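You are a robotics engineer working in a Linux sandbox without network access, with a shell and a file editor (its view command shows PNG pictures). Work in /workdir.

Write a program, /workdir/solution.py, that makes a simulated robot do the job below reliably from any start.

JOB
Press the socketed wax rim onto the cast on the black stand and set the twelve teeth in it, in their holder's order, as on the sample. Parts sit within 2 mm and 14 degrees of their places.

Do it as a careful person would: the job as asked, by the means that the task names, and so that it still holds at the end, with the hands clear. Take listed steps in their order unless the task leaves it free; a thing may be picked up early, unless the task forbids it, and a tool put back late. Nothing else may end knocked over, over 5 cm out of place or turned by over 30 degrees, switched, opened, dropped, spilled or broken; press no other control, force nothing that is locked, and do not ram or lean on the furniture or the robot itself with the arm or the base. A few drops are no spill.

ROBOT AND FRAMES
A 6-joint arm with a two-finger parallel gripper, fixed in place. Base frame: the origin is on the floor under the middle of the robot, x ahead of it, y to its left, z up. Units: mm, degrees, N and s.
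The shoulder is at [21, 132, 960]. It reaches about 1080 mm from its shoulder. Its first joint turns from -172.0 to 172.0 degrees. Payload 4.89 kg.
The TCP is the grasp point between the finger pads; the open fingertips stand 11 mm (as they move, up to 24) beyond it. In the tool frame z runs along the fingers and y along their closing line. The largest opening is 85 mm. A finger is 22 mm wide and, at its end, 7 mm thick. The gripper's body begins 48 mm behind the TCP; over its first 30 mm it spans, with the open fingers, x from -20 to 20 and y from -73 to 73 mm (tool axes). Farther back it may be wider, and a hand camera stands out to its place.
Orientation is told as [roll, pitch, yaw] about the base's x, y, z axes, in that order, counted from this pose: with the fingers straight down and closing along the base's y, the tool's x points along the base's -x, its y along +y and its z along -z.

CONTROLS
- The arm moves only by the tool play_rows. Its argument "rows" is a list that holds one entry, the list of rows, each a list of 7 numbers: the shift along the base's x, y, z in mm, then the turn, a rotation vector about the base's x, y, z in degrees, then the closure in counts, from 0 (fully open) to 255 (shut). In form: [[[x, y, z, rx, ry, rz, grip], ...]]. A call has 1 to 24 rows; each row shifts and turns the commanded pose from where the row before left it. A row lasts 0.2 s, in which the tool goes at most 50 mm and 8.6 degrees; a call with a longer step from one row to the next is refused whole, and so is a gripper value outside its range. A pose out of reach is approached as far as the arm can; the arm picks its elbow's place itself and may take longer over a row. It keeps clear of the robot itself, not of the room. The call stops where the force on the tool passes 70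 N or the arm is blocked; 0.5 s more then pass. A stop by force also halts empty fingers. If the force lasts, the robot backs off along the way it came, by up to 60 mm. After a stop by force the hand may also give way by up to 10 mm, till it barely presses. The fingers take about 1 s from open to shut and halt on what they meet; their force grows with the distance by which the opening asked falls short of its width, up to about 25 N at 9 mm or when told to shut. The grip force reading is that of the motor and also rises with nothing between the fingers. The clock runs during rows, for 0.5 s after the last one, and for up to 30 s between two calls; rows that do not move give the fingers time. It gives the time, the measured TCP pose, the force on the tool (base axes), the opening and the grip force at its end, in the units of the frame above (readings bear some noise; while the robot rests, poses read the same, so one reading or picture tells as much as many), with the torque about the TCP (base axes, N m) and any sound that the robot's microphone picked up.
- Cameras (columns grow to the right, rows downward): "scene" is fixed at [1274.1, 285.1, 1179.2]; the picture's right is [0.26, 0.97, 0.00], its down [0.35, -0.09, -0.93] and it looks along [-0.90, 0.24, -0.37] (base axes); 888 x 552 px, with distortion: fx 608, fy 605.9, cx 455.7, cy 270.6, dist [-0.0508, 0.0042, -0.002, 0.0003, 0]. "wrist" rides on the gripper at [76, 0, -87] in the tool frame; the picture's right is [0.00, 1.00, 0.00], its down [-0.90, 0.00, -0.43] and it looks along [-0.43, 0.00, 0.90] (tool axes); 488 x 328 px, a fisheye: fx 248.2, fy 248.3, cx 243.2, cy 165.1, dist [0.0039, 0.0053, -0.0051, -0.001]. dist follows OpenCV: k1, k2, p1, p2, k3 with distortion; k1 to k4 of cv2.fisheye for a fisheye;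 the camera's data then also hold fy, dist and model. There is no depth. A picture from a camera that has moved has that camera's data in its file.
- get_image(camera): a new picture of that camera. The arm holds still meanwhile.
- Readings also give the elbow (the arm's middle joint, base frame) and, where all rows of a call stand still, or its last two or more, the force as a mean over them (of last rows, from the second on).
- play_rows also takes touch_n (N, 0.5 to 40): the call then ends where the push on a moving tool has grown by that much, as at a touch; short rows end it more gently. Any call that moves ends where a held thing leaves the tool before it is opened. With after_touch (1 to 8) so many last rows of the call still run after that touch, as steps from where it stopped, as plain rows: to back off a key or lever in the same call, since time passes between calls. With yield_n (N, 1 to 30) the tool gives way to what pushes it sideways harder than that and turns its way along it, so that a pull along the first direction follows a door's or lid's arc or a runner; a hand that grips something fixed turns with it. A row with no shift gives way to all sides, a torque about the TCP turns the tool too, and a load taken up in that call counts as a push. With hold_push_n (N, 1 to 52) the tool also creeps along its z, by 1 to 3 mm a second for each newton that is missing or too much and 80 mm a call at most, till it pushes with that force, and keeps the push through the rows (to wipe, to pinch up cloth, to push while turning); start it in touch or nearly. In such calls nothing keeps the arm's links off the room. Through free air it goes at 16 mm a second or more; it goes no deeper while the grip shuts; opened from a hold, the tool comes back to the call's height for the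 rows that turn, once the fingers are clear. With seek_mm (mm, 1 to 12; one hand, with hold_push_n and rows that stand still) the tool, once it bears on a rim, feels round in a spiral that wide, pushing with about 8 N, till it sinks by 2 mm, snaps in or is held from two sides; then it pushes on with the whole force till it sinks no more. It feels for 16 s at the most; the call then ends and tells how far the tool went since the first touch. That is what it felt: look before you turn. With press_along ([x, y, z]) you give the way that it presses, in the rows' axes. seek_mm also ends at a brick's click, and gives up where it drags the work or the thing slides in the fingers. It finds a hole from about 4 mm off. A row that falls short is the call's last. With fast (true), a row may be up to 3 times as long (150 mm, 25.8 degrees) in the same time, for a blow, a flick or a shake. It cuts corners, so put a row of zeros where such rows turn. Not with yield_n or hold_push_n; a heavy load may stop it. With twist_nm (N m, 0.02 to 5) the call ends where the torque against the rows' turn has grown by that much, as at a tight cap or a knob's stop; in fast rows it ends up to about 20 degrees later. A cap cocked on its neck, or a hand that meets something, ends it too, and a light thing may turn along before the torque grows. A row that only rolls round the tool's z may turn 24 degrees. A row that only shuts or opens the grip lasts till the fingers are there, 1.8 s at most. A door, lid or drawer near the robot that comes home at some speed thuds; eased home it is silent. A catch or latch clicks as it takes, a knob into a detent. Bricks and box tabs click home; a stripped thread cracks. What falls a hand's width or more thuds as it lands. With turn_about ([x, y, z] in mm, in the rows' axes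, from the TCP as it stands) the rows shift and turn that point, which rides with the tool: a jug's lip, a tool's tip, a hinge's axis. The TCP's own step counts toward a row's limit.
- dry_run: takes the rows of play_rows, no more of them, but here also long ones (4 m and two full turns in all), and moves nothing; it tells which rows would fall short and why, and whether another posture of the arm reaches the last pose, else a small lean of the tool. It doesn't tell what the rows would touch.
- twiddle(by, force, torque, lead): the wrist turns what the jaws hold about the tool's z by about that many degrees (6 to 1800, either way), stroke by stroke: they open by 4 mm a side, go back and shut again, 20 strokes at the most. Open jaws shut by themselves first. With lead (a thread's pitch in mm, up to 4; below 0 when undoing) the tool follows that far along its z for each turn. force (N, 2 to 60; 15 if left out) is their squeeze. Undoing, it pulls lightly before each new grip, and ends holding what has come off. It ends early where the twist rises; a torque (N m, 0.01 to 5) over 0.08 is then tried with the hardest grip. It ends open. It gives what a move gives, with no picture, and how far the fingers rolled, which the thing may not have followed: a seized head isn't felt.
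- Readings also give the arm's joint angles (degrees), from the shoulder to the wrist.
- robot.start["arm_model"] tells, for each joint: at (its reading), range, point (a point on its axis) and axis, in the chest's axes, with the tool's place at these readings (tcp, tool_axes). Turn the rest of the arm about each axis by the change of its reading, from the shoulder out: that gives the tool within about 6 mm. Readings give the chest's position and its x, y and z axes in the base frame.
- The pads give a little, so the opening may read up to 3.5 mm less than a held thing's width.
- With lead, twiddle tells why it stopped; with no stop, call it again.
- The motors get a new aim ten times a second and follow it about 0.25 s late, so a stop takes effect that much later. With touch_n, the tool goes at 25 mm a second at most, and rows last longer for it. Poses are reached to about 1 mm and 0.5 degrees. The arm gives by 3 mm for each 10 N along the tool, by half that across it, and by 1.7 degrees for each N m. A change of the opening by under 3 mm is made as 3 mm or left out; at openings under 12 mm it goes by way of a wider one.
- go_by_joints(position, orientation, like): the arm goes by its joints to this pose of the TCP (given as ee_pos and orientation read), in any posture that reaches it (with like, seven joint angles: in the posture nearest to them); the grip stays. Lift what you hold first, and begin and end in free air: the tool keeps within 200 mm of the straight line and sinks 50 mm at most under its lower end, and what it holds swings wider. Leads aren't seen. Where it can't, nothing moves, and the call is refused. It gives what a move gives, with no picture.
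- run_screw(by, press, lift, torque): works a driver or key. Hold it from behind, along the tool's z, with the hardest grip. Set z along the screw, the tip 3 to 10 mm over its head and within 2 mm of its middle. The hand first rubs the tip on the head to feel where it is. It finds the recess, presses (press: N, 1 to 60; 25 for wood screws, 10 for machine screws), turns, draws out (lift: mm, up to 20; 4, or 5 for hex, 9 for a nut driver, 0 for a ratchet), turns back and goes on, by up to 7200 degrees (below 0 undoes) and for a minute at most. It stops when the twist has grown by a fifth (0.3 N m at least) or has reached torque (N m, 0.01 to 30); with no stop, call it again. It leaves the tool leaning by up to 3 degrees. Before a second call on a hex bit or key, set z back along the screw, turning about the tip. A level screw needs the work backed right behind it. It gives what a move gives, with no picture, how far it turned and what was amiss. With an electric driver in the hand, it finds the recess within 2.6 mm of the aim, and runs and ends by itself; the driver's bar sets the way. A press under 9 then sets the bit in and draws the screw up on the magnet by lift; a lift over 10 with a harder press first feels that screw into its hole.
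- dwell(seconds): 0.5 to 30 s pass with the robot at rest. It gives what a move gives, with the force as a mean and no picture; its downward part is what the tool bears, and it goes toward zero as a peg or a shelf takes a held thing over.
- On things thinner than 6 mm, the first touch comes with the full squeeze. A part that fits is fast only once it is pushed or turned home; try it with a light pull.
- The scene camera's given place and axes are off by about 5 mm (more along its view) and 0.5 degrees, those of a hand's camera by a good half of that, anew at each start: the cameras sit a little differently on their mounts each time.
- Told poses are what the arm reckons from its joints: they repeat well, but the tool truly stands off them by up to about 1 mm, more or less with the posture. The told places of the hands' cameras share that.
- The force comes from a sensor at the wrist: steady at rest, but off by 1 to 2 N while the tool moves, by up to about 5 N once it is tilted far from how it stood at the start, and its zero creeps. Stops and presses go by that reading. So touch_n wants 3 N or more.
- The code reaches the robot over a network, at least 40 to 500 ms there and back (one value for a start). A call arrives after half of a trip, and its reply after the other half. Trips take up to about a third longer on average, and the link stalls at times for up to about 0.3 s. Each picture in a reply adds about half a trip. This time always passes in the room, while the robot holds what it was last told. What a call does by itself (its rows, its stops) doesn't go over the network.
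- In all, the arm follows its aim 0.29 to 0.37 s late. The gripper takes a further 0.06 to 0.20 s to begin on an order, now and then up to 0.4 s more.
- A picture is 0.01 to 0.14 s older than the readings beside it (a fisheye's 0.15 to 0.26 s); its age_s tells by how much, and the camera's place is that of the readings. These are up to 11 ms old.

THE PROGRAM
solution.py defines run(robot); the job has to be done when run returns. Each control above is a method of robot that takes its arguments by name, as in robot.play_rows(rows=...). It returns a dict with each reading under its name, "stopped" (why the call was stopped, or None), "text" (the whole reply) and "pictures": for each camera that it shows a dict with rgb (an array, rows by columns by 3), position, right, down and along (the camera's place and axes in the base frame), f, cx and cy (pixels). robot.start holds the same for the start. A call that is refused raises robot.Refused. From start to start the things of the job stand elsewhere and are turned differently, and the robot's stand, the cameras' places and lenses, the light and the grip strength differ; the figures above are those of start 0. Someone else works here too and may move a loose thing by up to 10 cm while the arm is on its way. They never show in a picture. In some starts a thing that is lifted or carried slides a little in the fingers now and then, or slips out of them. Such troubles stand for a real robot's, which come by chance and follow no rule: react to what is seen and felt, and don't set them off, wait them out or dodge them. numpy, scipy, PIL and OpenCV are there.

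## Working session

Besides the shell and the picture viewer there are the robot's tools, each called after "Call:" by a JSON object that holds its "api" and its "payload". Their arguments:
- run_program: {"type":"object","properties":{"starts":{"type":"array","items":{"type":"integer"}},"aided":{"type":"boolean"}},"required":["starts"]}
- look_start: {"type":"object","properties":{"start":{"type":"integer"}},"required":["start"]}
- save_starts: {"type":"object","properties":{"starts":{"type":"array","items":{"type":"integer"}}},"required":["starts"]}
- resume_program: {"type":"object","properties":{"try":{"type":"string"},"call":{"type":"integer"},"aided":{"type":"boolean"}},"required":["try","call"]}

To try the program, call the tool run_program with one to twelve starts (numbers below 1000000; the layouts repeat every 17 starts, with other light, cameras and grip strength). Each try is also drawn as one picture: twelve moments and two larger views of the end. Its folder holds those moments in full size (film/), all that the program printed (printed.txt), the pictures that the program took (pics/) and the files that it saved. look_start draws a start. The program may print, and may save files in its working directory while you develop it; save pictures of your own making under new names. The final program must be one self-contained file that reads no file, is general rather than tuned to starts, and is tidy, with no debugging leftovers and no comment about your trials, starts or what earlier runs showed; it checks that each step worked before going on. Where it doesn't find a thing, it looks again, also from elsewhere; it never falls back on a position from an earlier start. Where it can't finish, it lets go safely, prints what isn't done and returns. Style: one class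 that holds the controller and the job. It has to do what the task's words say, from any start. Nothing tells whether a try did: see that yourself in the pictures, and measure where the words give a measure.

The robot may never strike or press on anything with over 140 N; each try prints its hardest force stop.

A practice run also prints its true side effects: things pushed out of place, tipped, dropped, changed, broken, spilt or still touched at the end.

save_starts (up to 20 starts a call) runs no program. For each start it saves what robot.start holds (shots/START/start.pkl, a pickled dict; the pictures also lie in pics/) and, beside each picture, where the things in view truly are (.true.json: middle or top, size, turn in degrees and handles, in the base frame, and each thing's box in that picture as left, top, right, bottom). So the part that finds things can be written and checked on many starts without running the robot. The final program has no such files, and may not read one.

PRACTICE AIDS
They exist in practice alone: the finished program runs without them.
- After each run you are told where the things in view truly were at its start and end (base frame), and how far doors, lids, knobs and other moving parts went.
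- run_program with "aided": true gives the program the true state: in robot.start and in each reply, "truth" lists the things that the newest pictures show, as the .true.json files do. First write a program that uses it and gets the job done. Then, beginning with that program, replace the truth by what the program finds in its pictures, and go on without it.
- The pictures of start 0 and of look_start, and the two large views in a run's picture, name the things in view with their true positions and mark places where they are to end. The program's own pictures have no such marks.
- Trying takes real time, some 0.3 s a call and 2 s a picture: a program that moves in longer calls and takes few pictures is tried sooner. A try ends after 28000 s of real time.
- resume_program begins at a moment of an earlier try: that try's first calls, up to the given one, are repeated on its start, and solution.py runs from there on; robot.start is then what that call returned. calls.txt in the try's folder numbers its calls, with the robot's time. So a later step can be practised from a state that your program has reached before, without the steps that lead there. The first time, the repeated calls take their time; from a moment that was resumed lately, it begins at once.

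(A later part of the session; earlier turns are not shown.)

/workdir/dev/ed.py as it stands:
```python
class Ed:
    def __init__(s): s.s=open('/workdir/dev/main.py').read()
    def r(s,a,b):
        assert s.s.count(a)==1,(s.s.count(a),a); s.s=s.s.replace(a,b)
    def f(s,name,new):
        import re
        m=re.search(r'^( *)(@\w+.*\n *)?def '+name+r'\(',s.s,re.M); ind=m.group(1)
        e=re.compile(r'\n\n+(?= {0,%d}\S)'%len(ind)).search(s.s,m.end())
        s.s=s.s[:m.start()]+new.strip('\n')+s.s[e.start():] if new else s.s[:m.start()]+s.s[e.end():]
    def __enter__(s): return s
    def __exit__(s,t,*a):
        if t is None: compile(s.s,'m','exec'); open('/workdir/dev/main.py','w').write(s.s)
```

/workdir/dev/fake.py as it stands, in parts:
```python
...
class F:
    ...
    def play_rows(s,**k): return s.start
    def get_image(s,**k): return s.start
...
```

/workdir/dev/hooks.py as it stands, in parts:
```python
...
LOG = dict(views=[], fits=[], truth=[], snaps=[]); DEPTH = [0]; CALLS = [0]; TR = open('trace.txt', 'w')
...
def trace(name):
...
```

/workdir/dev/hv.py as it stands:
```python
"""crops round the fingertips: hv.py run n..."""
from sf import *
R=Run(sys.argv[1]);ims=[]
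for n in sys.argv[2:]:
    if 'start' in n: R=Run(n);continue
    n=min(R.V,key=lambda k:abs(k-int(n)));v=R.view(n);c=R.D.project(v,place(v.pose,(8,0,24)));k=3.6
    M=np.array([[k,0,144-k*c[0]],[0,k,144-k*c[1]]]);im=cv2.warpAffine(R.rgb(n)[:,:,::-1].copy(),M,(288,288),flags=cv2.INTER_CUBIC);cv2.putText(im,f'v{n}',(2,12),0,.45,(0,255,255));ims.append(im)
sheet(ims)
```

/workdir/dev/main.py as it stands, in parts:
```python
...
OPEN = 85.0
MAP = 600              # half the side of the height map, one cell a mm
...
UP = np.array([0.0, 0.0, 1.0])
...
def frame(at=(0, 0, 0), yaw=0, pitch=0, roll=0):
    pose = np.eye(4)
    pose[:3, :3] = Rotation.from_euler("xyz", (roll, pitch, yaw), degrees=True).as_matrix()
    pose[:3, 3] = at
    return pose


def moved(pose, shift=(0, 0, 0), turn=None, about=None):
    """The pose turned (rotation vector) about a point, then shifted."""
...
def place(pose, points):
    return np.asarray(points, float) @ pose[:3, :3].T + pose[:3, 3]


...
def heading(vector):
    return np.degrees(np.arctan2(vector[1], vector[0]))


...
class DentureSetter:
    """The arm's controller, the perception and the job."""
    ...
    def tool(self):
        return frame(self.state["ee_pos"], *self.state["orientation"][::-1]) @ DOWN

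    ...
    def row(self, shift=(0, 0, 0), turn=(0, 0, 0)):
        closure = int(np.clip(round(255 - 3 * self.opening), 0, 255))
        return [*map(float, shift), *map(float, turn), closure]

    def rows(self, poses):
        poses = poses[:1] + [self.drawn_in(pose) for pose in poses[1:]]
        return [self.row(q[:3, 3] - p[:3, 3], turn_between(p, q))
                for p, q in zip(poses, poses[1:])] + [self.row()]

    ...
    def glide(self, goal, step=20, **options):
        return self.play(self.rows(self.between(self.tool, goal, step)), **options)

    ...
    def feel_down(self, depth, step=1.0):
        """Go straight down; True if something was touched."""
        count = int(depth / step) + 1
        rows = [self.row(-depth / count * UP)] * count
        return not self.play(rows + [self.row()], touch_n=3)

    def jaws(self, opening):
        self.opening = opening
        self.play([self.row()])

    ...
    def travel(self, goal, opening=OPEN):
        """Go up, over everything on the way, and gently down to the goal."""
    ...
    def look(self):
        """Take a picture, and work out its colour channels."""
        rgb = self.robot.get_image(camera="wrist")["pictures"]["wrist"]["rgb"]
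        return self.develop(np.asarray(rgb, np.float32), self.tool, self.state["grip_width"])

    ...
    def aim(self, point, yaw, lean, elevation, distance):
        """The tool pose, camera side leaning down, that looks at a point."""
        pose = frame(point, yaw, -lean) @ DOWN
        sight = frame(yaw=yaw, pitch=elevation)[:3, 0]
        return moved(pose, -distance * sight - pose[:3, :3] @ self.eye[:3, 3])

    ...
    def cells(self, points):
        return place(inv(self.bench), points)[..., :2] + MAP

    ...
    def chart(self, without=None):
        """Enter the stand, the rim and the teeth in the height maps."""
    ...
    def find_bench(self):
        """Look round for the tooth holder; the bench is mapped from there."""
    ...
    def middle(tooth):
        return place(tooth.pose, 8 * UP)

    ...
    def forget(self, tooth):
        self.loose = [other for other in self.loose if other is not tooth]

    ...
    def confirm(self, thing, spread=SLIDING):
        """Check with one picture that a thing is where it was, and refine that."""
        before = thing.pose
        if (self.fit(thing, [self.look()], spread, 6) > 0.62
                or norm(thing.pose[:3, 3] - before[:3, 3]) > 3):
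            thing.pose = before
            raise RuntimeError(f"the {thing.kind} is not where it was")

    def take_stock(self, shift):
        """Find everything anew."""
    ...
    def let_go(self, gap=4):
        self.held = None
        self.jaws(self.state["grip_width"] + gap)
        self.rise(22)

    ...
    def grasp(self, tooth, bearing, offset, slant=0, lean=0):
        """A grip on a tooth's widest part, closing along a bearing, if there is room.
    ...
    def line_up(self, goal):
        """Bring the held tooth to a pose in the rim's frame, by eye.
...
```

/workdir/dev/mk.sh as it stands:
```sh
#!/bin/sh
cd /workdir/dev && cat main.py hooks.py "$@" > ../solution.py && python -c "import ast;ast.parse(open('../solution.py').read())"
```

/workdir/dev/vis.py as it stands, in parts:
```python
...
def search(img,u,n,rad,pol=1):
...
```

```bash
cd /workdir/dev && cat > x2.py <<'E'
KN={'large cheek tooth':'molar','small cheek tooth':'premolar','pointed tooth':'canine','narrow front tooth':'narrow incisor','wide front tooth':'wide incisor'}
def raw(self, rows, **k):
    for i in range(0, len(rows), 24):
        self.state = self.robot.play_rows(rows=[rows[i:i+24]], **k)
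        if self.state['stopped']: return self.state['stopped'][:45]
def job(self):
    self.find_bench(); self.take_stock(0)
    T0 = {tuple(t['centre']): t for _, ts in LOG['truth'][-12:] for t in ts if t['name'] in KN and t['tilt'] < 10}
    for i, (c, t) in enumerate(T0.items()):
        tooth = min(self.loose, key=lambda t: norm(self.middle(t) - c))
        if norm(self.middle(tooth) - c) > 6: continue
        tooth.kind = KN[t['name']]; tooth.pose = frame((c[0], c[1], t['foot_top_z'][0] + self.bench[2, 3] - 780), t['yaw'])
        mode = MODES[i % len(MODES)]; out = []
        try:
            for k in range(7):
                self.chart(without=tooth)
                G = [g for g in (self.grasp(tooth, heading(s * tooth.pose[:3, 1]), 8.3) for s in (1, -1)) if g]
                if not G: break
                g = min(G, key=lambda g: g.cost); rel = inv(tooth.pose) @ g.pose
                self.travel(moved(g.pose, 20 * UP), g.opening); self.confirm(tooth); goal = tooth.pose @ rel
                self.glide(goal, 3, touch_n=3)
                if mode < 2 and k == 0:
                    self.jaws(g.widths[0] - 4.2); w = self.state['grip_width']; self.jaws(w + 3)
                self.jaws(w - mode if mode < 2 else g.widths[0] - mode)
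                out.append(f"{self.state['grip_width']}/{self.state['finger_force']:.0f}")
                hold = inv(self.tool) @ tooth.pose; a = self.tool; side = self.bench[:3, 1] * 12 * (1 if self.cells(c)[1] < MAP - 60 else -1)
                s = raw(self, [self.row(5 * UP)] * 4 + [self.row()]) or raw(self, [self.row(11.5 * UP)] * 6 + [self.row(side)] * 4 + [self.row(-side)] * 4 + [self.row()])
                v = self.look(); here = place(self.tool @ hold, 7.5 * UP)
                up = [x for x in LOG['truth'][-1][1] if x['name'] == t['name'] and norm(x['centre'] - here) < 9]
                if s or not up:
                    out.append(f"SLIP {s} at {(self.cells(here) - MAP).round()} h{here[2]-787:.0f} w{self.state['grip_width']}")
                    old = {tuple(x['centre']) for _, ts in LOG['truth'][:-1] for x in ts}
                    self.travel(self.aim(np.r_[here[:2], 780], heading(self.bench[:3, 1]), 0, 90, 250)); self.look(); self.robot.get_image(camera='scene')
                    out += list({f"-> {(self.cells(x['centre']) - MAP).round()} z{x['centre'][2]} tilt{x['tilt']} d{norm((x['centre'] - here)[:2]):.0f} tool{((x['centre'] - here) @ a[:3,:2]).round()}" for _, ts in LOG['truth'][-3:] for x in ts if x['name'] == t['name'] and (tuple(x['centre']) not in old or norm((x['centre'] - here)[:2]) < 5)})
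                    self.forget(tooth); break
                d = (up[0]['centre'] - here) @ self.tool[:3, :3]
                if up[0]['tilt'] > 4 or norm(d) > 2: out.append(f"slid{d.round()}t{up[0]['tilt']}")
                self.glide(moved(a, 8 * UP)); self.feel_down(8.5); self.let_go()
        except RuntimeError as e: out.append(repr(e)); self.forget(tooth)
        print(tooth.kind[:6], mode, *out)
DentureSetter.run = job
MODES = (0.9, 0.9, 2.5)
E
./mk.sh x2.py
```

```text
(no output)
```

Call:
{"api": "run_program", "payload": {"starts": [0,2,4], "aided": true}}

```text
start 0: the program ran to its end; ended at 56 s after 28 calls; force stops 0; side effects: none; picture: runs/023_start0/film.png
truly, at the start (base frame, mm): cast stand middle [643.0, 477.0, 809.0], turned -180.0 degrees; large cheek tooth middle [670.0, 571.0, 795.0], turned 156.0 degrees; small cheek tooth middle [519.0, 483.0, 787.0], turned -21.0 degrees; small cheek tooth middle [840.0, 414.0, 787.0], turned -148.0 degrees; pointed tooth middle [847.0, 454.0, 788.0], turned -178.0 degrees; narrow front tooth middle [717.0, 536.0, 795.0], turned -163.0 degrees; wide front tooth middle [627.0, 668.0, 783.0], turned 137.0 degrees; wide front tooth middle [593.0, 651.0, 783.0], turned 97.0 degrees; narrow front tooth middle [835.0, 383.0, 787.0], turned 121.0 degrees; pointed tooth middle [506.0, 508.0, 788.0], turned 2.0 degrees; small cheek tooth middle [699.0, 416.0, 787.0], turned 128.0 degrees; small cheek tooth middle [752.0, 491.0, 795.0], turned 172.0 degrees; large cheek tooth middle [844.0, 494.0, 787.0], turned -87.0 degrees; socketed wax rim middle [543.0, 550.0, 788.0], turned -37.0 degrees; sample denture middle [746.0, 364.0, 803.0], turned -49.0 degrees
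truly, at the end (base frame, mm): cast stand middle [632.0, 449.0, 809.0], turned -177.0 degrees; large cheek tooth middle [670.0, 571.0, 795.0], turned 156.0 degrees; small cheek tooth middle [519.0, 483.0, 787.0], turned -21.0 degrees; small cheek tooth middle [840.0, 414.0, 787.0], turned -148.0 degrees; pointed tooth middle [847.0, 454.0, 788.0], turned -178.0 degrees; narrow front tooth middle [717.0, 536.0, 795.0], turned -163.0 degrees; wide front tooth middle [627.0, 668.0, 783.0], turned 137.0 degrees; wide front tooth middle [593.0, 651.0, 783.0], turned 97.0 degrees; narrow front tooth middle [835.0, 383.0, 787.0], turned 121.0 degrees; pointed tooth middle [506.0, 508.0, 788.0], turned 2.0 degrees; small cheek tooth middle [699.0, 416.0, 787.0], turned 128.0 degrees; small cheek tooth middle [752.0, 491.0, 795.0], turned 172.0 degrees; large cheek tooth middle [844.0, 494.0, 787.0], turned -87.0 degrees; socketed wax rim middle [543.0, 550.0, 788.0], turned -37.0 degrees; tooth holder middle [721.0, 552.0, 786.0], turned -45.0 degrees; sample denture middle [746.0, 364.0, 803.0], turned -49.0 degrees
truly, parts that move: kitchen scale tare button slides from 0 (shut) to 2 (open) mm: -0 at the start, -0 to -0 on the way, -0 at the end
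Traceback (most recent call last):
  File "solution.py", line 1577, in run
    try: D.run()
         ~~~~~^^
  File "solution.py", line 1595, in job
    self.find_bench(); self.take_stock(0)
                       ~~~~~~~~~~~~~~~^^^
  File "solution.py", line 1587, in take_stock
    return _take_stock(self, shift)
  File "solution.py", line 1540, in g
    r = f(self, *a, **k)
  File "solution.py", line 1076, in take_stock
    self.measure(self.cast, 5, calibrate=not self.calibrated)
    ~~~~~~~~~~~~^^^^^^^^^^^^^^^^^^^^^^^^^^^^^^^^^^^^^^^^^^^^^
  File "solution.py", line 1540, in g
    r = f(self, *a, **k)
  File "solution.py", line 1047, in measure
    raise RuntimeError(f"the {thing.kind} could not be measured")
RuntimeError: the cast could not be measured
calls 28 clock 54.9 cpu 3

start 2: the program ran to its end; ended at 1092 s after 656 calls; force stops 0; side effects: none; picture: runs/023_start2/film.png
truly, at the start (base frame, mm): cast stand middle [626.0, 423.0, 809.0], turned -148.0 degrees; large cheek tooth middle [746.0, 387.0, 787.0], turned 8.0 degrees; small cheek tooth middle [632.0, 560.0, 787.0], turned -170.0 degrees; small cheek tooth middle [784.0, 309.0, 787.0], turned -76.0 degrees; pointed tooth middle [945.0, 298.0, 788.0], turned 124.0 degrees; narrow front tooth middle [580.0, 367.0, 783.0], turned 69.0 degrees; wide front tooth middle [719.0, 303.0, 788.0], turned 130.0 degrees; wide front tooth middle [664.0, 345.0, 788.0], turned 165.0 degrees; narrow front tooth middle [766.0, 360.0, 787.0], turned 97.0 degrees; pointed tooth middle [688.0, 299.0, 788.0], turned 41.0 degrees; small cheek tooth middle [666.0, 556.0, 787.0], turned -110.0 degrees; small cheek tooth middle [733.0, 257.0, 787.0], turned -150.0 degrees; large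 cheek tooth middle [698.0, 365.0, 787.0], turned 10.0 degrees; socketed wax rim middle [558.0, 544.0, 788.0], turned 127.0 degrees
truly, at the end (base frame, mm): cast stand middle [626.0, 423.0, 809.0], turned -148.0 degrees; large cheek tooth middle [747.0, 390.0, 787.0], turned 7.0 degrees; small cheek tooth middle [632.0, 560.0, 787.0], turned -170.0 degrees; small cheek tooth middle [782.0, 309.0, 787.0], turned -80.0 degrees; pointed tooth middle [945.0, 298.0, 788.0], turned 124.0 degrees; narrow front tooth middle [580.0, 367.0, 783.0], turned 69.0 degrees; wide front tooth middle [719.0, 303.0, 788.0], turned 130.0 degrees; wide front tooth middle [665.0, 347.0, 788.0], turned 167.0 degrees; narrow front tooth middle [786.0, 355.0, 783.0], turned -44.0 degrees; pointed tooth middle [687.0, 300.0, 788.0], turned 41.0 degrees; small cheek tooth middle [761.0, 553.0, 783.0], turned -168.0 degrees; small cheek tooth middle [733.0, 257.0, 787.0], turned -150.0 degrees; large cheek tooth middle [698.0, 365.0, 787.0], turned 10.0 degrees; socketed wax rim middle [558.0, 544.0, 788.0], turned 127.0 degrees; tooth holder middle [792.0, 410.0, 786.0], turned -45.0 degrees; sample denture middle [817.0, 223.0, 803.0], turned -49.0 degrees
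truly, parts that move: kitchen scale tare button slides from 0 (shut) to 2 (open) mm: -0 at the start, -0 to -0 on the way, -0 at the end
molar 0.9 10.8/1 10.8/0 10.8/2 10.8/0 10.8/3 10.8/1 10.8/3
premol 0.9 9.2/2 9.2/0 SLIP None at [-219.  -11.] h89 w9.2 -> [-219.  -12.] z787.0 tilt0 d0 tool[0. 0.]
premol 2.5 9.2/19 9.2/18 9.2/19 9.2/19 9.2/19 9.2/19 9.2/19
canine 0.9
wide i 0.9 6.4/0 6.4/0 SLIP None at [  24. -132.] h90 w6.4 -> [  24. -132.] z788.0 tilt0 d1 tool[-0.  0.]
wide i 2.5 6.4/22 6.4/22 6.4/23 6.4/22 6.0/22 6.4/22 6.4/22
narrow 0.9 5.6/22 5.6/22 5.6/22 5.6/22 slid[-1.  1. -1.]t8 RuntimeError('the narrow incisor is not where it was')
canine 0.9 7.6/2 7.6/1 7.6/1 7.6/1 7.6/1 7.6/1 7.6/1
premol 2.5 9.2/19 9.2/18 9.2/19 SLIP None at [-194.   10.] h89 w8.4 -> [-123.   75.] z783.0 tilt80 d96 tool[31. 91.] -> [-194.   12.] z899.0 tilt7 d2 tool[2. 0.]
premol 0.9 9.2/2 9.2/0 9.2/2 9.2/2 9.2/0 SLIP None at [  67. -154.] h89 w9.2 -> [  67. -155.] z787.0 tilt0 d1 tool[-1.  0.]
molar 0.9 10.8/0 10.8/2 10.8/1 10.8/2 10.8/1 10.8/0 10.8/2
calls 656 clock 1092.3 cpu 8

start 4: the program ran to its end; ended at 1495 s after 834 calls; force stops 0; side effects: none; picture: runs/023_start4/film.png
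truly, at the start (base frame, mm): cast stand middle [599.0, 506.0, 809.0], turned -47.0 degrees; large cheek tooth middle [508.0, 539.0, 787.0], turned 144.0 degrees; small cheek tooth middle [503.0, 643.0, 787.0], turned 40.0 degrees; small cheek tooth middle [540.0, 680.0, 787.0], turned 71.0 degrees; pointed tooth middle [788.0, 456.0, 788.0], turned 69.0 degrees; wide front tooth middle [502.0, 571.0, 788.0], turned -19.0 degrees; wide front tooth middle [543.0, 573.0, 788.0], turned 89.0 degrees; pointed tooth middle [455.0, 603.0, 788.0], turned 145.0 degrees; small cheek tooth middle [792.0, 548.0, 787.0], turned 60.0 degrees; small cheek tooth middle [608.0, 626.0, 783.0], turned 123.0 degrees; large cheek tooth middle [806.0, 436.0, 787.0], turned 66.0 degrees; socketed wax rim middle [408.0, 644.0, 788.0], turned -49.0 degrees
truly, at the end (base frame, mm): cast stand middle [599.0, 506.0, 809.0], turned -47.0 degrees; large cheek tooth middle [511.0, 540.0, 787.0], turned 143.0 degrees; small cheek tooth middle [502.0, 647.0, 787.0], turned 41.0 degrees; pointed tooth middle [789.0, 457.0, 788.0], turned 70.0 degrees; narrow front tooth middle [648.0, 449.0, 787.0], turned 117.0 degrees; small cheek tooth middle [796.0, 553.0, 787.0], turned 58.0 degrees; small cheek tooth middle [608.0, 626.0, 783.0], turned 123.0 degrees; large cheek tooth middle [808.0, 434.0, 787.0], turned 56.0 degrees; socketed wax rim middle [408.0, 644.0, 788.0], turned -49.0 degrees; sample denture middle [710.0, 400.0, 803.0], turned -49.0 degrees; tooth holder middle [693.0, 584.0, 786.0], turned -44.0 degrees; sponge middle [746.0, 676.0, 796.0]; top drawer middle [665.0, 574.0, 612.0], slid to 0.0 (shut 0.0, open 320.0); kitchen scale tare button middle [908.0, 512.0, 799.0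], slid to -0.0 (shut 0.0, open 2.0); tall snuffing thimble middle [629.0, 757.0, 797.0], turned -45.0 degrees; kitchen scale middle [930.0, 612.0, 789.0], turned -45.0 degrees
truly, parts that move: curing box door turns from 0 (shut) to 115 (open) degrees: 0 at the start, 0 to 0 on the way, 0 at the end; start button slides from 0 (shut) to 3 (open) mm: -0 at the start, -0 to -0 on the way, -0 at the end; top drawer slides from 0 (shut) to 320 (open) mm: 0 at the start, 0 to 0 on the way, 0 at the end; kitchen scale tare button slides from 0 (shut) to 2 (open) mm: -0 at the start, -0 to -0 on the way, -0 at the end
molar 0.9 10.9/1 10.9/3 10.9/1 10.9/0 10.9/2 10.9/1 10.9/0
premol 0.9 9.1/2 9.1/4 9.1/0 9.1/2 9.1/3 9.1/0 9.1/2
premol 2.5 9.1/24 9.1/23 9.1/23 9.1/24 9.1/24 9.1/24 9.1/23
canine 0.9 7.7/2 7.7/2 7.7/2 7.7/3 7.7/2 7.7/3 7.7/3
wide i 0.9 6.1/0 6.4/0 6.1/4 6.1/1 6.1/0 SLIP None at [-118. -142.] h89 w6.1 -> [-118. -141.] z788.0 tilt0 d1 tool[ 1. -1.]
wide i 2.5 6.1/35 6.1/35 6.1/35 6.1/35 6.1/35 6.4/35 6.4/36
canine 0.9 7.7/3 7.7/3 7.7/2 7.7/2 7.7/2 7.7/2 7.7/2
premol 0.9 8.8/4 8.8/0 9.1/2 8.8/4 9.1/21 SLIP stopped in row 5: the held thing left the too at [101.  53.] h20 w7.2 -> [101.  53.] z787.0 tilt0 d0 tool[0. 0.]
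molar 2.5 10.9/20 10.9/20 10.9/20 10.9/18 10.9/18 10.9/19 10.9/19
narrow 0.9 5.6/35 5.1/34 5.6/35 5.6/35 5.6/34 5.1/35 5.1/34
calls 834 clock 1494.6 cpu 9
```

```bash
cd /workdir/dev && grep -A32 -E '^ *235 +take <' ../runs/022_start2/trace.txt | cut -c1-175; python hv.py 022_start2 245 247 249 252 256
```

```text
 235  take <premolar [783.95 309.29 780.54] yaw 104.3 tilt 0.7> <grasp [781.79 317.34 810.04] yaw 104.3 tilt 0.0 op 16.3 cost 0.0>
 237   confirm <premolar [783.95 309.29 780.54] yaw 104.3 tilt 0.7> (3,3,0.02,0.05,0.05,0.50)
 238    fit#22 <premolar [783.63 309.62 780.54] yaw 104.3 tilt 0.7> (v238) misfit 0.17 d [-0.33  0.33 -0.  ] [-0.  0. -0.] 
 242   feel_down 1.66
 243    -> False
 244     ~   [782.2, 317.3, 810.0] F [-1.0, -0.5, 0.4] w 9.2 19.0
 246   fit#23 <premolar [784.1  309.52 800.07] yaw 104.3 tilt 0.8> (v246) misfit 0.42 d [-0.04 -0.25 -0.17] [ 0.1 -0.1 -0. ] 
 246   fit#24 <premolar [784.01 309.93 799.18] yaw 104.3 tilt 2.4> (v246) misfit 0.38 d [-0.12  0.16 -1.06] [2.5 0.7 0. ] 
 246  insert [21.41  3.03 -4.8 ] yaw -105.6 tilt 0.0
 249   line_up [21.41  3.03  2.  ] yaw -105.6 tilt 0.0
 250    fit#25 <premolar [609.56 409.72 860.93] yaw 105.9 tilt 0.1> (v250) misfit 0.49 d [-0.04  0.05  0.03] [-0.1 -0.  -0. ] 
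 250    fit#26 <premolar [609.59 409.58 860.48] yaw 106.0 tilt 4.3> (v250) misfit 0.43 d [-0.01 -0.09 -0.42] [-4.2 -1.2  0. ] 
 250    fit#27 <rim [626.48 422.88 845.99] yaw -148.6 tilt 0.0> (v250) misfit 0.18 d [0.18 0.5  0.  ] [ 0.  -0.  -0.1] 
 252    fit#28 <rim [626.56 422.66 845.99] yaw -148.6 tilt 0.0> (v252) misfit 0.20 d [ 0.08 -0.21  0.  ] [-0.  -0.   0.1] 
 252   feel_down 9.11 0.70
 253      ~ stopped in row 8: the force on the tool changed by as much a  [607.9, 416.6, 874.4] F [-0.8, 0.0, 0.6] w 9.2 19.5
 253    -> True
 254   line_up [21.41  3.03  2.  ] yaw -105.6 tilt 0.0
 255    fit#29 <rim [626.5  422.53 845.99] yaw -148.5 tilt 0.0> (v255) misfit 0.19 d [-0.05 -0.13  0.  ] [ 0. -0.  0.] 
 257    fit#30 <rim [626.52 422.6  845.99] yaw -148.6 tilt 0.0> (v257) misfit 0.18 d [0.02 0.07 0.  ] [-0.  -0.  -0.1] 
 257   feel_down 9.18 0.70
 258      ~ stopped in row 7: the force on the tool changed by as much a  [607.8, 416.8, 874.4] F [-0.9, 0.3, 0.4] w 9.2 19.5
 258    -> True
 259   line_up [21.3   2.64  2.  ] yaw -105.6 tilt 0.0
 260    fit#31 <rim [626.31 422.52 845.99] yaw -148.7 tilt 0.0> (v260) misfit 0.18 d [-0.21 -0.08  0.  ] [-0.  0. -0.] 
 260   feel_down 9.18 0.70
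 261      ~ stopped in row 7: the force on the tool changed by as much a  [607.6, 416.8, 874.2] F [-1.6, 0.0, 0.5] w 9.2 19.0
 261    -> True
 262   line_up [21.52  3.42  2.  ] yaw -105.6 tilt 0.0
 263    fit#32 <rim [626.32 422.49 845.99] yaw -148.6 tilt 0.0> (v263) misfit 0.17 d [ 0.01 -0.04 -0.  ] [-0.  -0.   0.1] 
 265    fit#33 <rim [626.36 422.39 845.99] yaw -148.6 tilt 0.0> (v265) misfit 0.20 d [ 0.03 -0.09  0.  ] [-0. -0. -0.] 
 267    fit#34 <rim [626.31 422.31 845.99] yaw -148.6 tilt 0.0> (v267) misfit 0.19 d [-0.05 -0.08 -0.  ] [-0.  0. -0.] 
 267   feel_down 9.00 0.70
```

View /workdir/v/a.png

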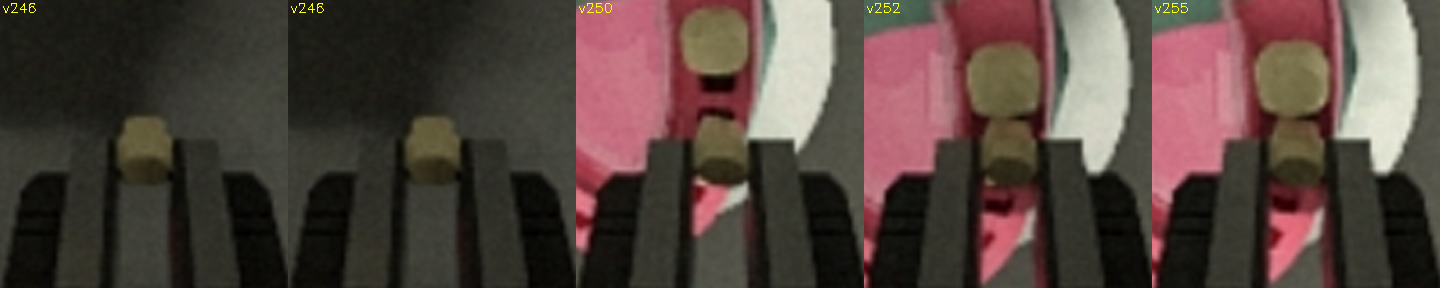

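```bash
cd /workdir/dev && python - <<'E'
import re
for s in (2,4):
    C=open(f'/workdir/runs/023_start{s}/calls.txt').read().splitlines()
    print(C[40][:200])
    L=open(f'/workdir/runs/023_start{s}/trace.txt').read().splitlines()
    out=''
    for l in L:
        if 'confirm <' in l: out+='\n' if l.split('<')[1][:14]!=globals().get('last') else ' |'; last=l.split('<')[1][:14]
        m=re.search(r'~ (.*?)\[(.*?)\] F .* w ([\d.]+) ([\d.]+)',l)
        if m and float(m[3])<11.2 and (m[1].strip() or float(m[4])>0.25): out+=f" {'T' if m[1].strip() else ''}{m[3]}/{m[4]}"
    print(out[:2600])
E
```

```text
41 73.6 s play_rows

 10.8/19.8 10.8/0.8

 10.8/2.2
 10.8/0.5
 10.8/2.6
 10.8/0.7
 10.8/2.8
 9.2/18.8 9.2/2.0

 9.2/19.4
 9.2/18.2
 9.2/18.6 | 9.2/19.1 | 9.2/19.2
 9.2/18.6
 9.2/18.8
 6.4/22.9 6.4/0.5 | | 6.4/22.4 | 6.4/22.2 | 6.4/23.1 | 6.4/21.9 | 6.0/22.4 | 6.4/22.0 | 6.4/22.3
 5.6/22.2 5.6/22.0 | 5.6/21.9 | 5.6/21.6 | 5.6/22.1 |
 7.6/19.8 7.6/1.5
 7.6/0.6
 7.6/1.3
 7.6/0.6
 7.6/1.3
 7.6/0.9
 7.6/1.2
 9.2/18.8
 9.2/18.5 | 9.2/19.0
 9.2/18.6 9.2/2.4
 | 9.2/1.6 | 9.2/1.6

 10.8/19.7
 10.8/2.0
 10.8/0.8
 10.8/2.3
 10.8/0.7

 10.8/2.0
41 76.5 s play_rows

 10.9/18.7 10.9/0.7
 10.9/3.3
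 10.9/1.1

 10.9/2.5
 10.9/1.3
 10.9/0.3
 9.1/25.3 9.1/1.7
 9.1/3.6 | | 9.1/1.8 | 9.1/3.3 | | 9.1/1.6
 9.1/23.6
 9.1/23.4 | 9.1/23.4
 9.1/24.4
 9.1/24.0
 9.1/24.1 | 9.1/23.1
 7.7/32.2 7.7/2.0
 7.7/1.9
 7.7/2.1
 7.7/2.7
 7.7/2.4
 7.7/2.7
 7.7/2.6
 6.1/35.0 | | 6.1/4.3 | 6.1/1.0 | | 6.1/35.2 | 6.1/35.1 | 6.1/35.4 | 6.1/35.3 | 6.1/35.2 | 6.4/35.2 | 6.4/35.9
 7.7/28.4 7.7/2.6
 7.7/2.6
 7.7/2.3
 7.7/2.3
 7.7/1.9
 7.7/2.4
 7.7/2.5
 8.8/27.8 8.8/4.2 | 8.8/0.3
 9.1/2.5 | 8.8/3.7
 9.1/21.1 T7.2/0.1
 10.9/20.1
 10.9/19.5
 10.9/19.6
 10.9/17.5
 10.9/18.0
 10.9/18.8
 10.9/18.7
 5.6/34.4 5.6/34.6 | 5.1/34.5 | 5.6/34.7 | 5.6/34.8 | 5.6/34.5 | 5.1/34.7 | 5.1/34.4
```

```bash
cd /workdir/dev && python - <<'E'
import pickle,glob,numpy as np
M={}
for d in glob.glob('/workdir/runs/02[12]_*'):
    for f in pickle.load(open(d+'/log.pkl','rb'))['fits']:
        if f['a'] and f['a'][0][0]==0.2: M.setdefault((f['kind'],f['pose'][2,3]>850),[]).append(round(float(f['misfit']),2))
for k in sorted(M): print(k,len(M[k]),np.median(M[k]),sorted(M[k])[-6:])
from ed import Ed
with Ed() as e:
    e.r("""                if self.state["grip_width"] < self.opening + 1:
""","""                if (self.state["grip_width"] < self.width - 2.5
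                        or "left the tool" in (self.state["stopped"] or "")):
""")
    e.r("""        self.opening = OPEN
        self.snapped""","""        self.opening = self.width = OPEN
        self.snapped""")
    e.r("""        if not grasp.widths[0] - 1.3 < self.state["grip_width"] < grasp.widths[1] + 1.5:
            self.let_go()
            raise RuntimeError(f"the {thing.kind} was not gripped as planned")
""","""        self.width = self.state["grip_width"]
        if not grasp.widths[0] - 1.3 < self.width < grasp.widths[1] + 1.5:
            self.let_go()
            raise RuntimeError(f"the {thing.kind} was not gripped as planned")
        if thing is not self.rim:
            self.ease_grip()
""")
    e.r("""    def check_hold(self, view):""","""    def ease_grip(self):
        \"\"\"Hold a tooth lightly: from a hard grip it would be shot away if it slid.

        The jaws cannot be gentle with things under 6 mm.
        \"\"\"
        if self.width < 5.8:
            return
        asked = self.width - 1.05
        for _ in range(5):
            self.jaws(self.width + 2.5)
            self.jaws(asked)
            if 0.9 < self.state["finger_force"] < 10:
                return
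            asked += 0.3 if self.state["finger_force"] >= 10 else -0.2
        self.squeeze()

    def squeeze(self):
        if self.opening > self.width - 3:
            self.jaws(self.opening - 3.4)

    def check_hold(self, view):""")
    e.r("""        if not self.feel_down(22) or self.held.pose[2, 3] > pose[2, 3] + 7:
""","""        self.feel_down(15)
        if self.held.pose[2, 3] > pose[2, 3] + 7:
""")
    e.r("""        for dx, dy in ((0, 0), (0, 0), (0.4, 0), (-0.4, 0), (0, 0.4), (0, -0.4), (0.9, 0), (-0.9, 0)):
            self.line_up(hover @ frame((dx, dy, 0)))
""","""        self.squeeze()
        for dx, dy, yaw in ((0, 0, 0), (0, 0, 0), (0.5, 0, 0), (-0.5, 0, 0), (0, 0, 9), (0, 0, -9),
                            (0, 0.5, 0), (0, -0.5, 0)):
            self.line_up(hover @ frame((dx, dy, 0), yaw))
""")
E
./mk.sh
```

```text
('canine', np.False_) 22 0.395 [0.43, 0.45, 0.45, 0.46, 0.46, 0.63]
('canine', np.True_) 19 0.4 [0.46, 0.46, 0.47, 0.5, 0.56, 1.0]
('molar', np.False_) 19 0.33 [0.38, 0.39, 0.39, 0.41, 0.44, 0.48]
('molar', np.True_) 17 0.34 [0.36, 0.37, 0.38, 0.4, 0.51, 0.56]
('narrow incisor', np.False_) 28 0.46 [0.52, 0.54, 0.57, 0.57, 0.63, 0.71]
('narrow incisor', np.True_) 19 0.53 [0.57, 0.59, 0.61, 0.62, 0.67, 0.68]
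('premolar', np.False_) 42 0.4 [0.56, 0.57, 0.57, 0.59, 0.59, 0.59]
('premolar', np.True_) 38 0.42 [0.62, 0.62, 0.64, 1.0, 1.0, 1.0]
('wide incisor', np.False_) 31 0.44 [0.51, 0.52, 0.54, 0.55, 0.57, 0.57]
('wide incisor', np.True_) 20 0.5 [0.55, 0.56, 0.56, 0.59, 0.61, 0.62]
```

Call:
{"api": "run_program", "payload": {"starts": [4,0,2,3,7,9], "aided": true}}

```text
start 4: the program ran to its end; ended at 2248 s after 1501 calls; force stops 0; side effects: su tooth6 is still touched; picture: runs/024_start4/film.png
truly, at the start (base frame, mm): cast stand middle [599.0, 506.0, 809.0], turned -47.0 degrees; large cheek tooth middle [508.0, 539.0, 787.0], turned 144.0 degrees; small cheek tooth middle [503.0, 643.0, 787.0], turned 40.0 degrees; small cheek tooth middle [540.0, 680.0, 787.0], turned 71.0 degrees; pointed tooth middle [788.0, 456.0, 788.0], turned 69.0 degrees; wide front tooth middle [502.0, 571.0, 788.0], turned -19.0 degrees; wide front tooth middle [543.0, 573.0, 788.0], turned 89.0 degrees; pointed tooth middle [455.0, 603.0, 788.0], turned 145.0 degrees; small cheek tooth middle [792.0, 548.0, 787.0], turned 60.0 degrees; small cheek tooth middle [608.0, 626.0, 783.0], turned 123.0 degrees; large cheek tooth middle [806.0, 436.0, 787.0], turned 66.0 degrees; socketed wax rim middle [408.0, 644.0, 788.0], turned -49.0 degrees
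truly, at the end (base frame, mm): cast stand middle [599.0, 506.0, 809.0], turned -47.0 degrees; large cheek tooth middle [508.0, 539.0, 787.0], turned 144.0 degrees; small cheek tooth middle [609.0, 490.0, 847.0], turned -158.0 degrees; small cheek tooth middle [616.0, 493.0, 847.0], turned 28.0 degrees; pointed tooth middle [602.0, 487.0, 849.0], turned 14.0 degrees; narrow front tooth middle [642.0, 547.0, 783.0], turned -20.0 degrees; wide front tooth middle [586.0, 488.0, 867.0], turned -24.0 degrees; wide front tooth middle [586.0, 487.0, 848.0], turned 155.0 degrees; narrow front tooth middle [594.0, 486.0, 848.0], turned 180.0 degrees; small cheek tooth middle [792.0, 548.0, 787.0], turned 60.0 degrees; small cheek tooth middle [608.0, 626.0, 783.0], turned 123.0 degrees; large cheek tooth middle [624.0, 497.0, 847.0], turned 34.0 degrees; socketed wax rim middle [597.0, 504.0, 838.0], turned -47.0 degrees; tooth holder middle [693.0, 584.0, 786.0], turned -44.0 degrees; sample denture middle [710.0, 400.0, 803.0], turned -49.0 degrees; sponge middle [746.0, 676.0, 796.0]
truly, parts that move: curing box door turns from 0 (shut) to 115 (open) degrees: 0 at the start, 0 to 0 on the way, 0 at the end; start button slides from 0 (shut) to 3 (open) mm: -0 at the start, -0 to -0 on the way, -0 at the end; top drawer slides from 0 (shut) to 320 (open) mm: 0 at the start, 0 to 0 on the way, 0 at the end; kitchen scale tare button slides from 0 (shut) to 2 (open) mm: -0 at the start, -0 to -0 on the way, -0 at the end; lathe switch turns from 0 (shut) to 44 (open) degrees: -0 at the start, -0 to -0 on the way, -0 at the end
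Trouble: the molar slipped out of the fingers.
Trouble: the canine slipped out of the fingers.
Trouble: the wide incisor slipped out of the fingers.
Trouble: the wide incisor did not go into its socket.
Trouble: the wide incisor did not go into its socket.
Trouble: the wide incisor did not go into its socket.
Trouble: the wide incisor did not go into its socket.
Trouble: the wide incisor did not go into its socket.
Traceback (most recent call last):
  File "solution.py", line 1604, in run
    try: D.run()
         ~~~~~^^
  File "solution.py", line 1529, in run
    self.attempt(self.set_tooth, index)
    ~~~~~~~~~~~~^^^^^^^^^^^^^^^^^^^^^^^
  File "solution.py", line 1506, in attempt
    self.take_stock(shift)
    ~~~~~~~~~~~~~~~^^^^^^^
  File "solution.py", line 1613, in take_stock
    if self.nstock > MAXT[0] + 1 or CALLS[0] > 1500: raise KeyError('dev abort')
                                                     ^^^^^^^^^^^^^^^^^^^^^^^^^^^
KeyError: 'dev abort'
calls 1501 clock 2247.8 cpu 68

start 0: the program ran to its end; ended at 1544 s after 707 calls; force stops 0; side effects: none; picture: runs/024_start0/film.png
truly, at the start (base frame, mm): cast stand middle [643.0, 477.0, 809.0], turned -180.0 degrees; large cheek tooth middle [670.0, 571.0, 795.0], turned 156.0 degrees; small cheek tooth middle [519.0, 483.0, 787.0], turned -21.0 degrees; small cheek tooth middle [840.0, 414.0, 787.0], turned -148.0 degrees; pointed tooth middle [847.0, 454.0, 788.0], turned -178.0 degrees; narrow front tooth middle [717.0, 536.0, 795.0], turned -163.0 degrees; wide front tooth middle [627.0, 668.0, 783.0], turned 137.0 degrees; wide front tooth middle [593.0, 651.0, 783.0], turned 97.0 degrees; narrow front tooth middle [835.0, 383.0, 787.0], turned 121.0 degrees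; pointed tooth middle [506.0, 508.0, 788.0], turned 2.0 degrees; small cheek tooth middle [699.0, 416.0, 787.0], turned 128.0 degrees; small cheek tooth middle [752.0, 491.0, 795.0], turned 172.0 degrees; large cheek tooth middle [844.0, 494.0, 787.0], turned -87.0 degrees; socketed wax rim middle [543.0, 550.0, 788.0], turned -37.0 degrees; sample denture middle [746.0, 364.0, 803.0], turned -49.0 degrees
truly, at the end (base frame, mm): cast stand middle [643.0, 477.0, 809.0], turned -180.0 degrees; large cheek tooth middle [619.0, 464.0, 847.0], turned 80.0 degrees; small cheek tooth middle [664.0, 473.0, 847.0], turned 105.0 degrees; small cheek tooth middle [621.0, 473.0, 847.0], turned -105.0 degrees; pointed tooth middle [658.0, 488.0, 849.0], turned 120.0 degrees; narrow front tooth middle [631.0, 494.0, 848.0], turned -133.0 degrees; wide front tooth middle [648.0, 499.0, 848.0], turned -25.0 degrees; wide front tooth middle [638.0, 500.0, 848.0], turned 24.0 degrees; narrow front tooth middle [654.0, 494.0, 848.0], turned -50.0 degrees; pointed tooth middle [627.0, 488.0, 849.0], turned -119.0 degrees; small cheek tooth middle [662.0, 481.0, 847.0], turned -68.0 degrees; small cheek tooth middle [624.0, 480.0, 847.0], turned 70.0 degrees; large cheek tooth middle [666.0, 464.0, 847.0], turned 99.0 degrees; socketed wax rim middle [643.0, 479.0, 838.0], turned 180.0 degrees; tooth holder middle [721.0, 552.0, 786.0], turned -45.0 degrees; sample denture middle [746.0, 364.0, 803.0], turned -49.0 degrees
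truly, parts that move: kitchen scale tare button slides from 0 (shut) to 2 (open) mm: -0 at the start, -0 to -0 on the way, -0 at the end
Trouble: the wide incisor is not where it was.
The rim and all teeth are set.
calls 707 clock 1544.2 cpu 34

start 2: the program ran to its end; ended at 1689 s after 1012 calls; force stops 0; side effects: none; picture: runs/024_start2/film.png
truly, at the start (base frame, mm): cast stand middle [626.0, 423.0, 809.0], turned -148.0 degrees; large cheek tooth middle [746.0, 387.0, 787.0], turned 8.0 degrees; small cheek tooth middle [632.0, 560.0, 787.0], turned -170.0 degrees; small cheek tooth middle [784.0, 309.0, 787.0], turned -76.0 degrees; pointed tooth middle [945.0, 298.0, 788.0], turned 124.0 degrees; narrow front tooth middle [580.0, 367.0, 783.0], turned 69.0 degrees; wide front tooth middle [719.0, 303.0, 788.0], turned 130.0 degrees; wide front tooth middle [664.0, 345.0, 788.0], turned 165.0 degrees; narrow front tooth middle [766.0, 360.0, 787.0], turned 97.0 degrees; pointed tooth middle [688.0, 299.0, 788.0], turned 41.0 degrees; small cheek tooth middle [666.0, 556.0, 787.0], turned -110.0 degrees; small cheek tooth middle [733.0, 257.0, 787.0], turned -150.0 degrees; large cheek tooth middle [698.0, 365.0, 787.0], turned 10.0 degrees; socketed wax rim middle [558.0, 544.0, 788.0], turned 127.0 degrees
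truly, at the end (base frame, mm): cast stand middle [626.0, 423.0, 809.0], turned -148.0 degrees; large cheek tooth middle [613.0, 400.0, 847.0], turned -69.0 degrees; small cheek tooth middle [641.0, 436.0, 847.0], turned -39.0 degrees; small cheek tooth middle [610.0, 409.0, 847.0], turned -74.0 degrees; pointed tooth middle [634.0, 441.0, 849.0], turned -29.0 degrees; narrow front tooth middle [627.0, 444.0, 848.0], turned -18.0 degrees; wide front tooth middle [619.0, 445.0, 848.0], turned 5.0 degrees; wide front tooth middle [611.0, 440.0, 848.0], turned 56.0 degrees; narrow front tooth middle [608.0, 432.0, 848.0], turned 79.0 degrees; pointed tooth middle [607.0, 424.0, 849.0], turned -90.0 degrees; small cheek tooth middle [608.0, 416.0, 847.0], turned -80.0 degrees; small cheek tooth middle [647.0, 431.0, 847.0], turned -44.0 degrees; large cheek tooth middle [653.0, 424.0, 847.0], turned -49.0 degrees; socketed wax rim middle [625.0, 425.0, 838.0], turned -149.0 degrees; tooth holder middle [792.0, 410.0, 786.0], turned -45.0 degrees; sample denture middle [817.0, 223.0, 803.0], turned -49.0 degrees
truly, parts that move: kitchen scale tare button slides from 0 (shut) to 2 (open) mm: -0 at the start, -0 to -0 on the way, -0 at the end
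Trouble: the premolar slipped out of the fingers.
Trouble: the premolar did not go into its socket.
Trouble: the premolar slipped out of the fingers.
The rim and all teeth are set.
calls 1012 clock 1689.2 cpu 45

start 3: the program ran to its end; ended at 1304 s after 629 calls; force stops 0; side effects: none; picture: runs/024_start3/film.png
truly, at the start (base frame, mm): cast stand middle [610.0, 437.0, 809.0], turned -82.0 degrees; large cheek tooth middle [576.0, 567.0, 787.0], turned -173.0 degrees; small cheek tooth middle [726.0, 400.0, 787.0], turned 86.0 degrees; small cheek tooth middle [660.0, 345.0, 787.0], turned -98.0 degrees; pointed tooth middle [569.0, 622.0, 788.0], turned -120.0 degrees; narrow front tooth middle [523.0, 473.0, 783.0], turned -68.0 degrees; wide front tooth middle [893.0, 358.0, 788.0], turned -95.0 degrees; wide front tooth middle [835.0, 319.0, 788.0], turned -60.0 degrees; narrow front tooth middle [692.0, 354.0, 787.0], turned 139.0 degrees; pointed tooth middle [554.0, 509.0, 788.0], turned 114.0 degrees; small cheek tooth middle [837.0, 433.0, 787.0], turned -26.0 degrees; small cheek tooth middle [578.0, 348.0, 787.0], turned -53.0 degrees; large cheek tooth middle [613.0, 626.0, 787.0], turned -39.0 degrees; socketed wax rim middle [494.0, 555.0, 788.0], turned -81.0 degrees
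truly, at the end (base frame, mm): cast stand middle [610.0, 437.0, 809.0], turned -82.0 degrees; large cheek tooth middle [619.0, 462.0, 847.0], turned -161.0 degrees; small cheek tooth middle [616.0, 416.0, 847.0], turned 175.0 degrees; small cheek tooth middle [609.0, 418.0, 847.0], turned -14.0 degrees; pointed tooth middle [601.0, 420.0, 849.0], turned -19.0 degrees; narrow front tooth middle [591.0, 446.0, 848.0], turned 50.0 degrees; wide front tooth middle [588.0, 429.0, 848.0], turned -59.0 degrees; wide front tooth middle [587.0, 439.0, 848.0], turned -106.0 degrees; narrow front tooth middle [594.0, 423.0, 848.0], turned 146.0 degrees; pointed tooth middle [596.0, 451.0, 849.0], turned 38.0 degrees; small cheek tooth middle [610.0, 459.0, 847.0], turned -156.0 degrees; small cheek tooth middle [603.0, 455.0, 847.0], turned 30.0 degrees; large cheek tooth middle [626.0, 416.0, 847.0], turned -2.0 degrees; socketed wax rim middle [607.0, 437.0, 838.0], turned -82.0 degrees; tooth holder middle [721.0, 481.0, 786.0], turned -45.0 degrees; sample denture middle [746.0, 293.0, 803.0], turned -49.0 degrees
truly, parts that move: kitchen scale tare button slides from 0 (shut) to 2 (open) mm: -0 at the start, -0 to -0 on the way, -0 at the end
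Trouble: the molar is not where it was.
The rim and all teeth are set.
calls 629 clock 1303.3 cpu 26

start 7: the program ran to its end; ended at 2493 s after 1437 calls; force stops 0; side effects: none; picture: runs/024_start7/film.png
truly, at the start (base frame, mm): cast stand middle [707.0, 369.0, 809.0], turned 64.0 degrees; large cheek tooth middle [627.0, 447.0, 787.0], turned -37.0 degrees; wide front tooth middle [553.0, 464.0, 783.0], turned -29.0 degrees; socketed wax rim middle [555.0, 624.0, 788.0], turned 23.0 degrees
truly, at the end (base frame, mm): cast stand middle [707.0, 369.0, 809.0], turned 64.0 degrees; large cheek tooth middle [706.0, 396.0, 847.0], turned 144.0 degrees; small cheek tooth middle [695.0, 352.0, 847.0], turned -11.0 degrees; small cheek tooth middle [702.0, 351.0, 847.0], turned 175.0 degrees; pointed tooth middle [711.0, 351.0, 849.0], turned 4.0 degrees; narrow front tooth middle [718.0, 352.0, 848.0], turned 15.0 degrees; wide front tooth middle [726.0, 355.0, 848.0], turned -139.0 degrees; wide front tooth middle [730.0, 364.0, 848.0], turned 87.0 degrees; narrow front tooth middle [728.0, 372.0, 848.0], turned 113.0 degrees; pointed tooth middle [724.0, 379.0, 849.0], turned -53.0 degrees; small cheek tooth middle [713.0, 391.0, 847.0], turned 139.0 degrees; small cheek tooth middle [719.0, 385.0, 847.0], turned -47.0 degrees; large cheek tooth middle [686.0, 354.0, 847.0], turned -17.0 degrees; socketed wax rim middle [710.0, 368.0, 838.0], turned 64.0 degrees; tooth holder middle [792.0, 481.0, 786.0], turned -45.0 degrees; sample denture middle [817.0, 294.0, 803.0], turned -49.0 degrees
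truly, parts that move: curing box door turns from 0 (shut) to 115 (open) degrees: 0 at the start, 0 to 0 on the way, 0 at the end; top drawer slides from 0 (shut) to 320 (open) mm: 0 at the start, 0 to 0 on the way, 0 at the end; tooth box lid turns from 0 (shut) to 170 (open) degrees: -0 at the start, -0 to -0 on the way, -0 at the end; kitchen scale tare button slides from 0 (shut) to 2 (open) mm: -0 at the start, -0 to -0 on the way, -0 at the end; tooth box lid turns from 0 (shut) to 170 (open) degrees: -0 at the start, -0 to -0 on the way, -0 at the end; tooth box lid turns from 0 (shut) to 170 (open) degrees: -0 at the start, -0 to -0 on the way, -0 at the end; tooth box lid turns from 0 (shut) to 170 (open) degrees: -0 at the start, -0 to -0 on the way, -0 at the end; tooth box lid turns from 0 (shut) to 170 (open) degrees: -0 at the start, -0 to -0 on the way, -0 at the end
Trouble: the wide incisor did not go into its socket.
Trouble: the wide incisor did not go into its socket.
Trouble: the wide incisor was not gripped as planned.
Trouble: the canine did not go into its socket.
Trouble: the canine slipped out of the fingers.
Trouble: the premolar slipped out of the fingers.
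The rim and all teeth are set.
calls 1437 clock 2493.3 cpu 68

start 9: the program ran to its end; ended at 1222 s after 644 calls; force stops 0; side effects: none; picture: runs/024_start9/film.png
truly, at the start (base frame, mm): cast stand middle [668.0, 333.0, 809.0], turned -139.0 degrees; large cheek tooth middle [636.0, 488.0, 787.0], turned 1.0 degrees; small cheek tooth middle [516.0, 462.0, 787.0], turned 53.0 degrees; small cheek tooth middle [775.0, 274.0, 787.0], turned -54.0 degrees; pointed tooth middle [652.0, 546.0, 788.0], turned 128.0 degrees; narrow front tooth middle [739.0, 299.0, 783.0], turned -18.0 degrees; wide front tooth middle [603.0, 416.0, 788.0], turned -5.0 degrees; wide front tooth middle [645.0, 418.0, 788.0], turned -60.0 degrees; narrow front tooth middle [873.0, 246.0, 787.0], turned -36.0 degrees; pointed tooth middle [919.0, 259.0, 788.0], turned -73.0 degrees; small cheek tooth middle [659.0, 215.0, 787.0], turned -83.0 degrees; small cheek tooth middle [867.0, 316.0, 787.0], turned 5.0 degrees; large cheek tooth middle [725.0, 250.0, 787.0], turned 45.0 degrees; socketed wax rim middle [571.0, 477.0, 788.0], turned -44.0 degrees
truly, at the end (base frame, mm): cast stand middle [668.0, 333.0, 809.0], turned -139.0 degrees; large cheek tooth middle [659.0, 308.0, 847.0], turned 120.0 degrees; small cheek tooth middle [651.0, 323.0, 847.0], turned 110.0 degrees; small cheek tooth middle [654.0, 316.0, 847.0], turned -64.0 degrees; pointed tooth middle [673.0, 352.0, 849.0], turned -21.0 degrees; narrow front tooth middle [665.0, 353.0, 848.0], turned -8.0 degrees; wide front tooth middle [650.0, 347.0, 848.0], turned -114.0 degrees; wide front tooth middle [657.0, 353.0, 848.0], turned -164.0 degrees; narrow front tooth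 middle [648.0, 338.0, 848.0], turned 89.0 degrees; pointed tooth middle [649.0, 331.0, 849.0], turned -78.0 degrees; small cheek tooth middle [680.0, 348.0, 847.0], turned 151.0 degrees; small cheek tooth middle [687.0, 344.0, 847.0], turned -34.0 degrees; large cheek tooth middle [694.0, 339.0, 847.0], turned -40.0 degrees; socketed wax rim middle [666.0, 335.0, 838.0], turned -139.0 degrees; tooth holder middle [758.0, 374.0, 786.0], turned -45.0 degrees; sample denture middle [781.0, 187.0, 803.0], turned -49.0 degrees
truly, parts that move: kitchen scale tare button slides from 0 (shut) to 2 (open) mm: -0 at the start, -0 to -0 on the way, -0 at the end
The rim and all teeth are set.
calls 644 clock 1222.3 cpu 25
```

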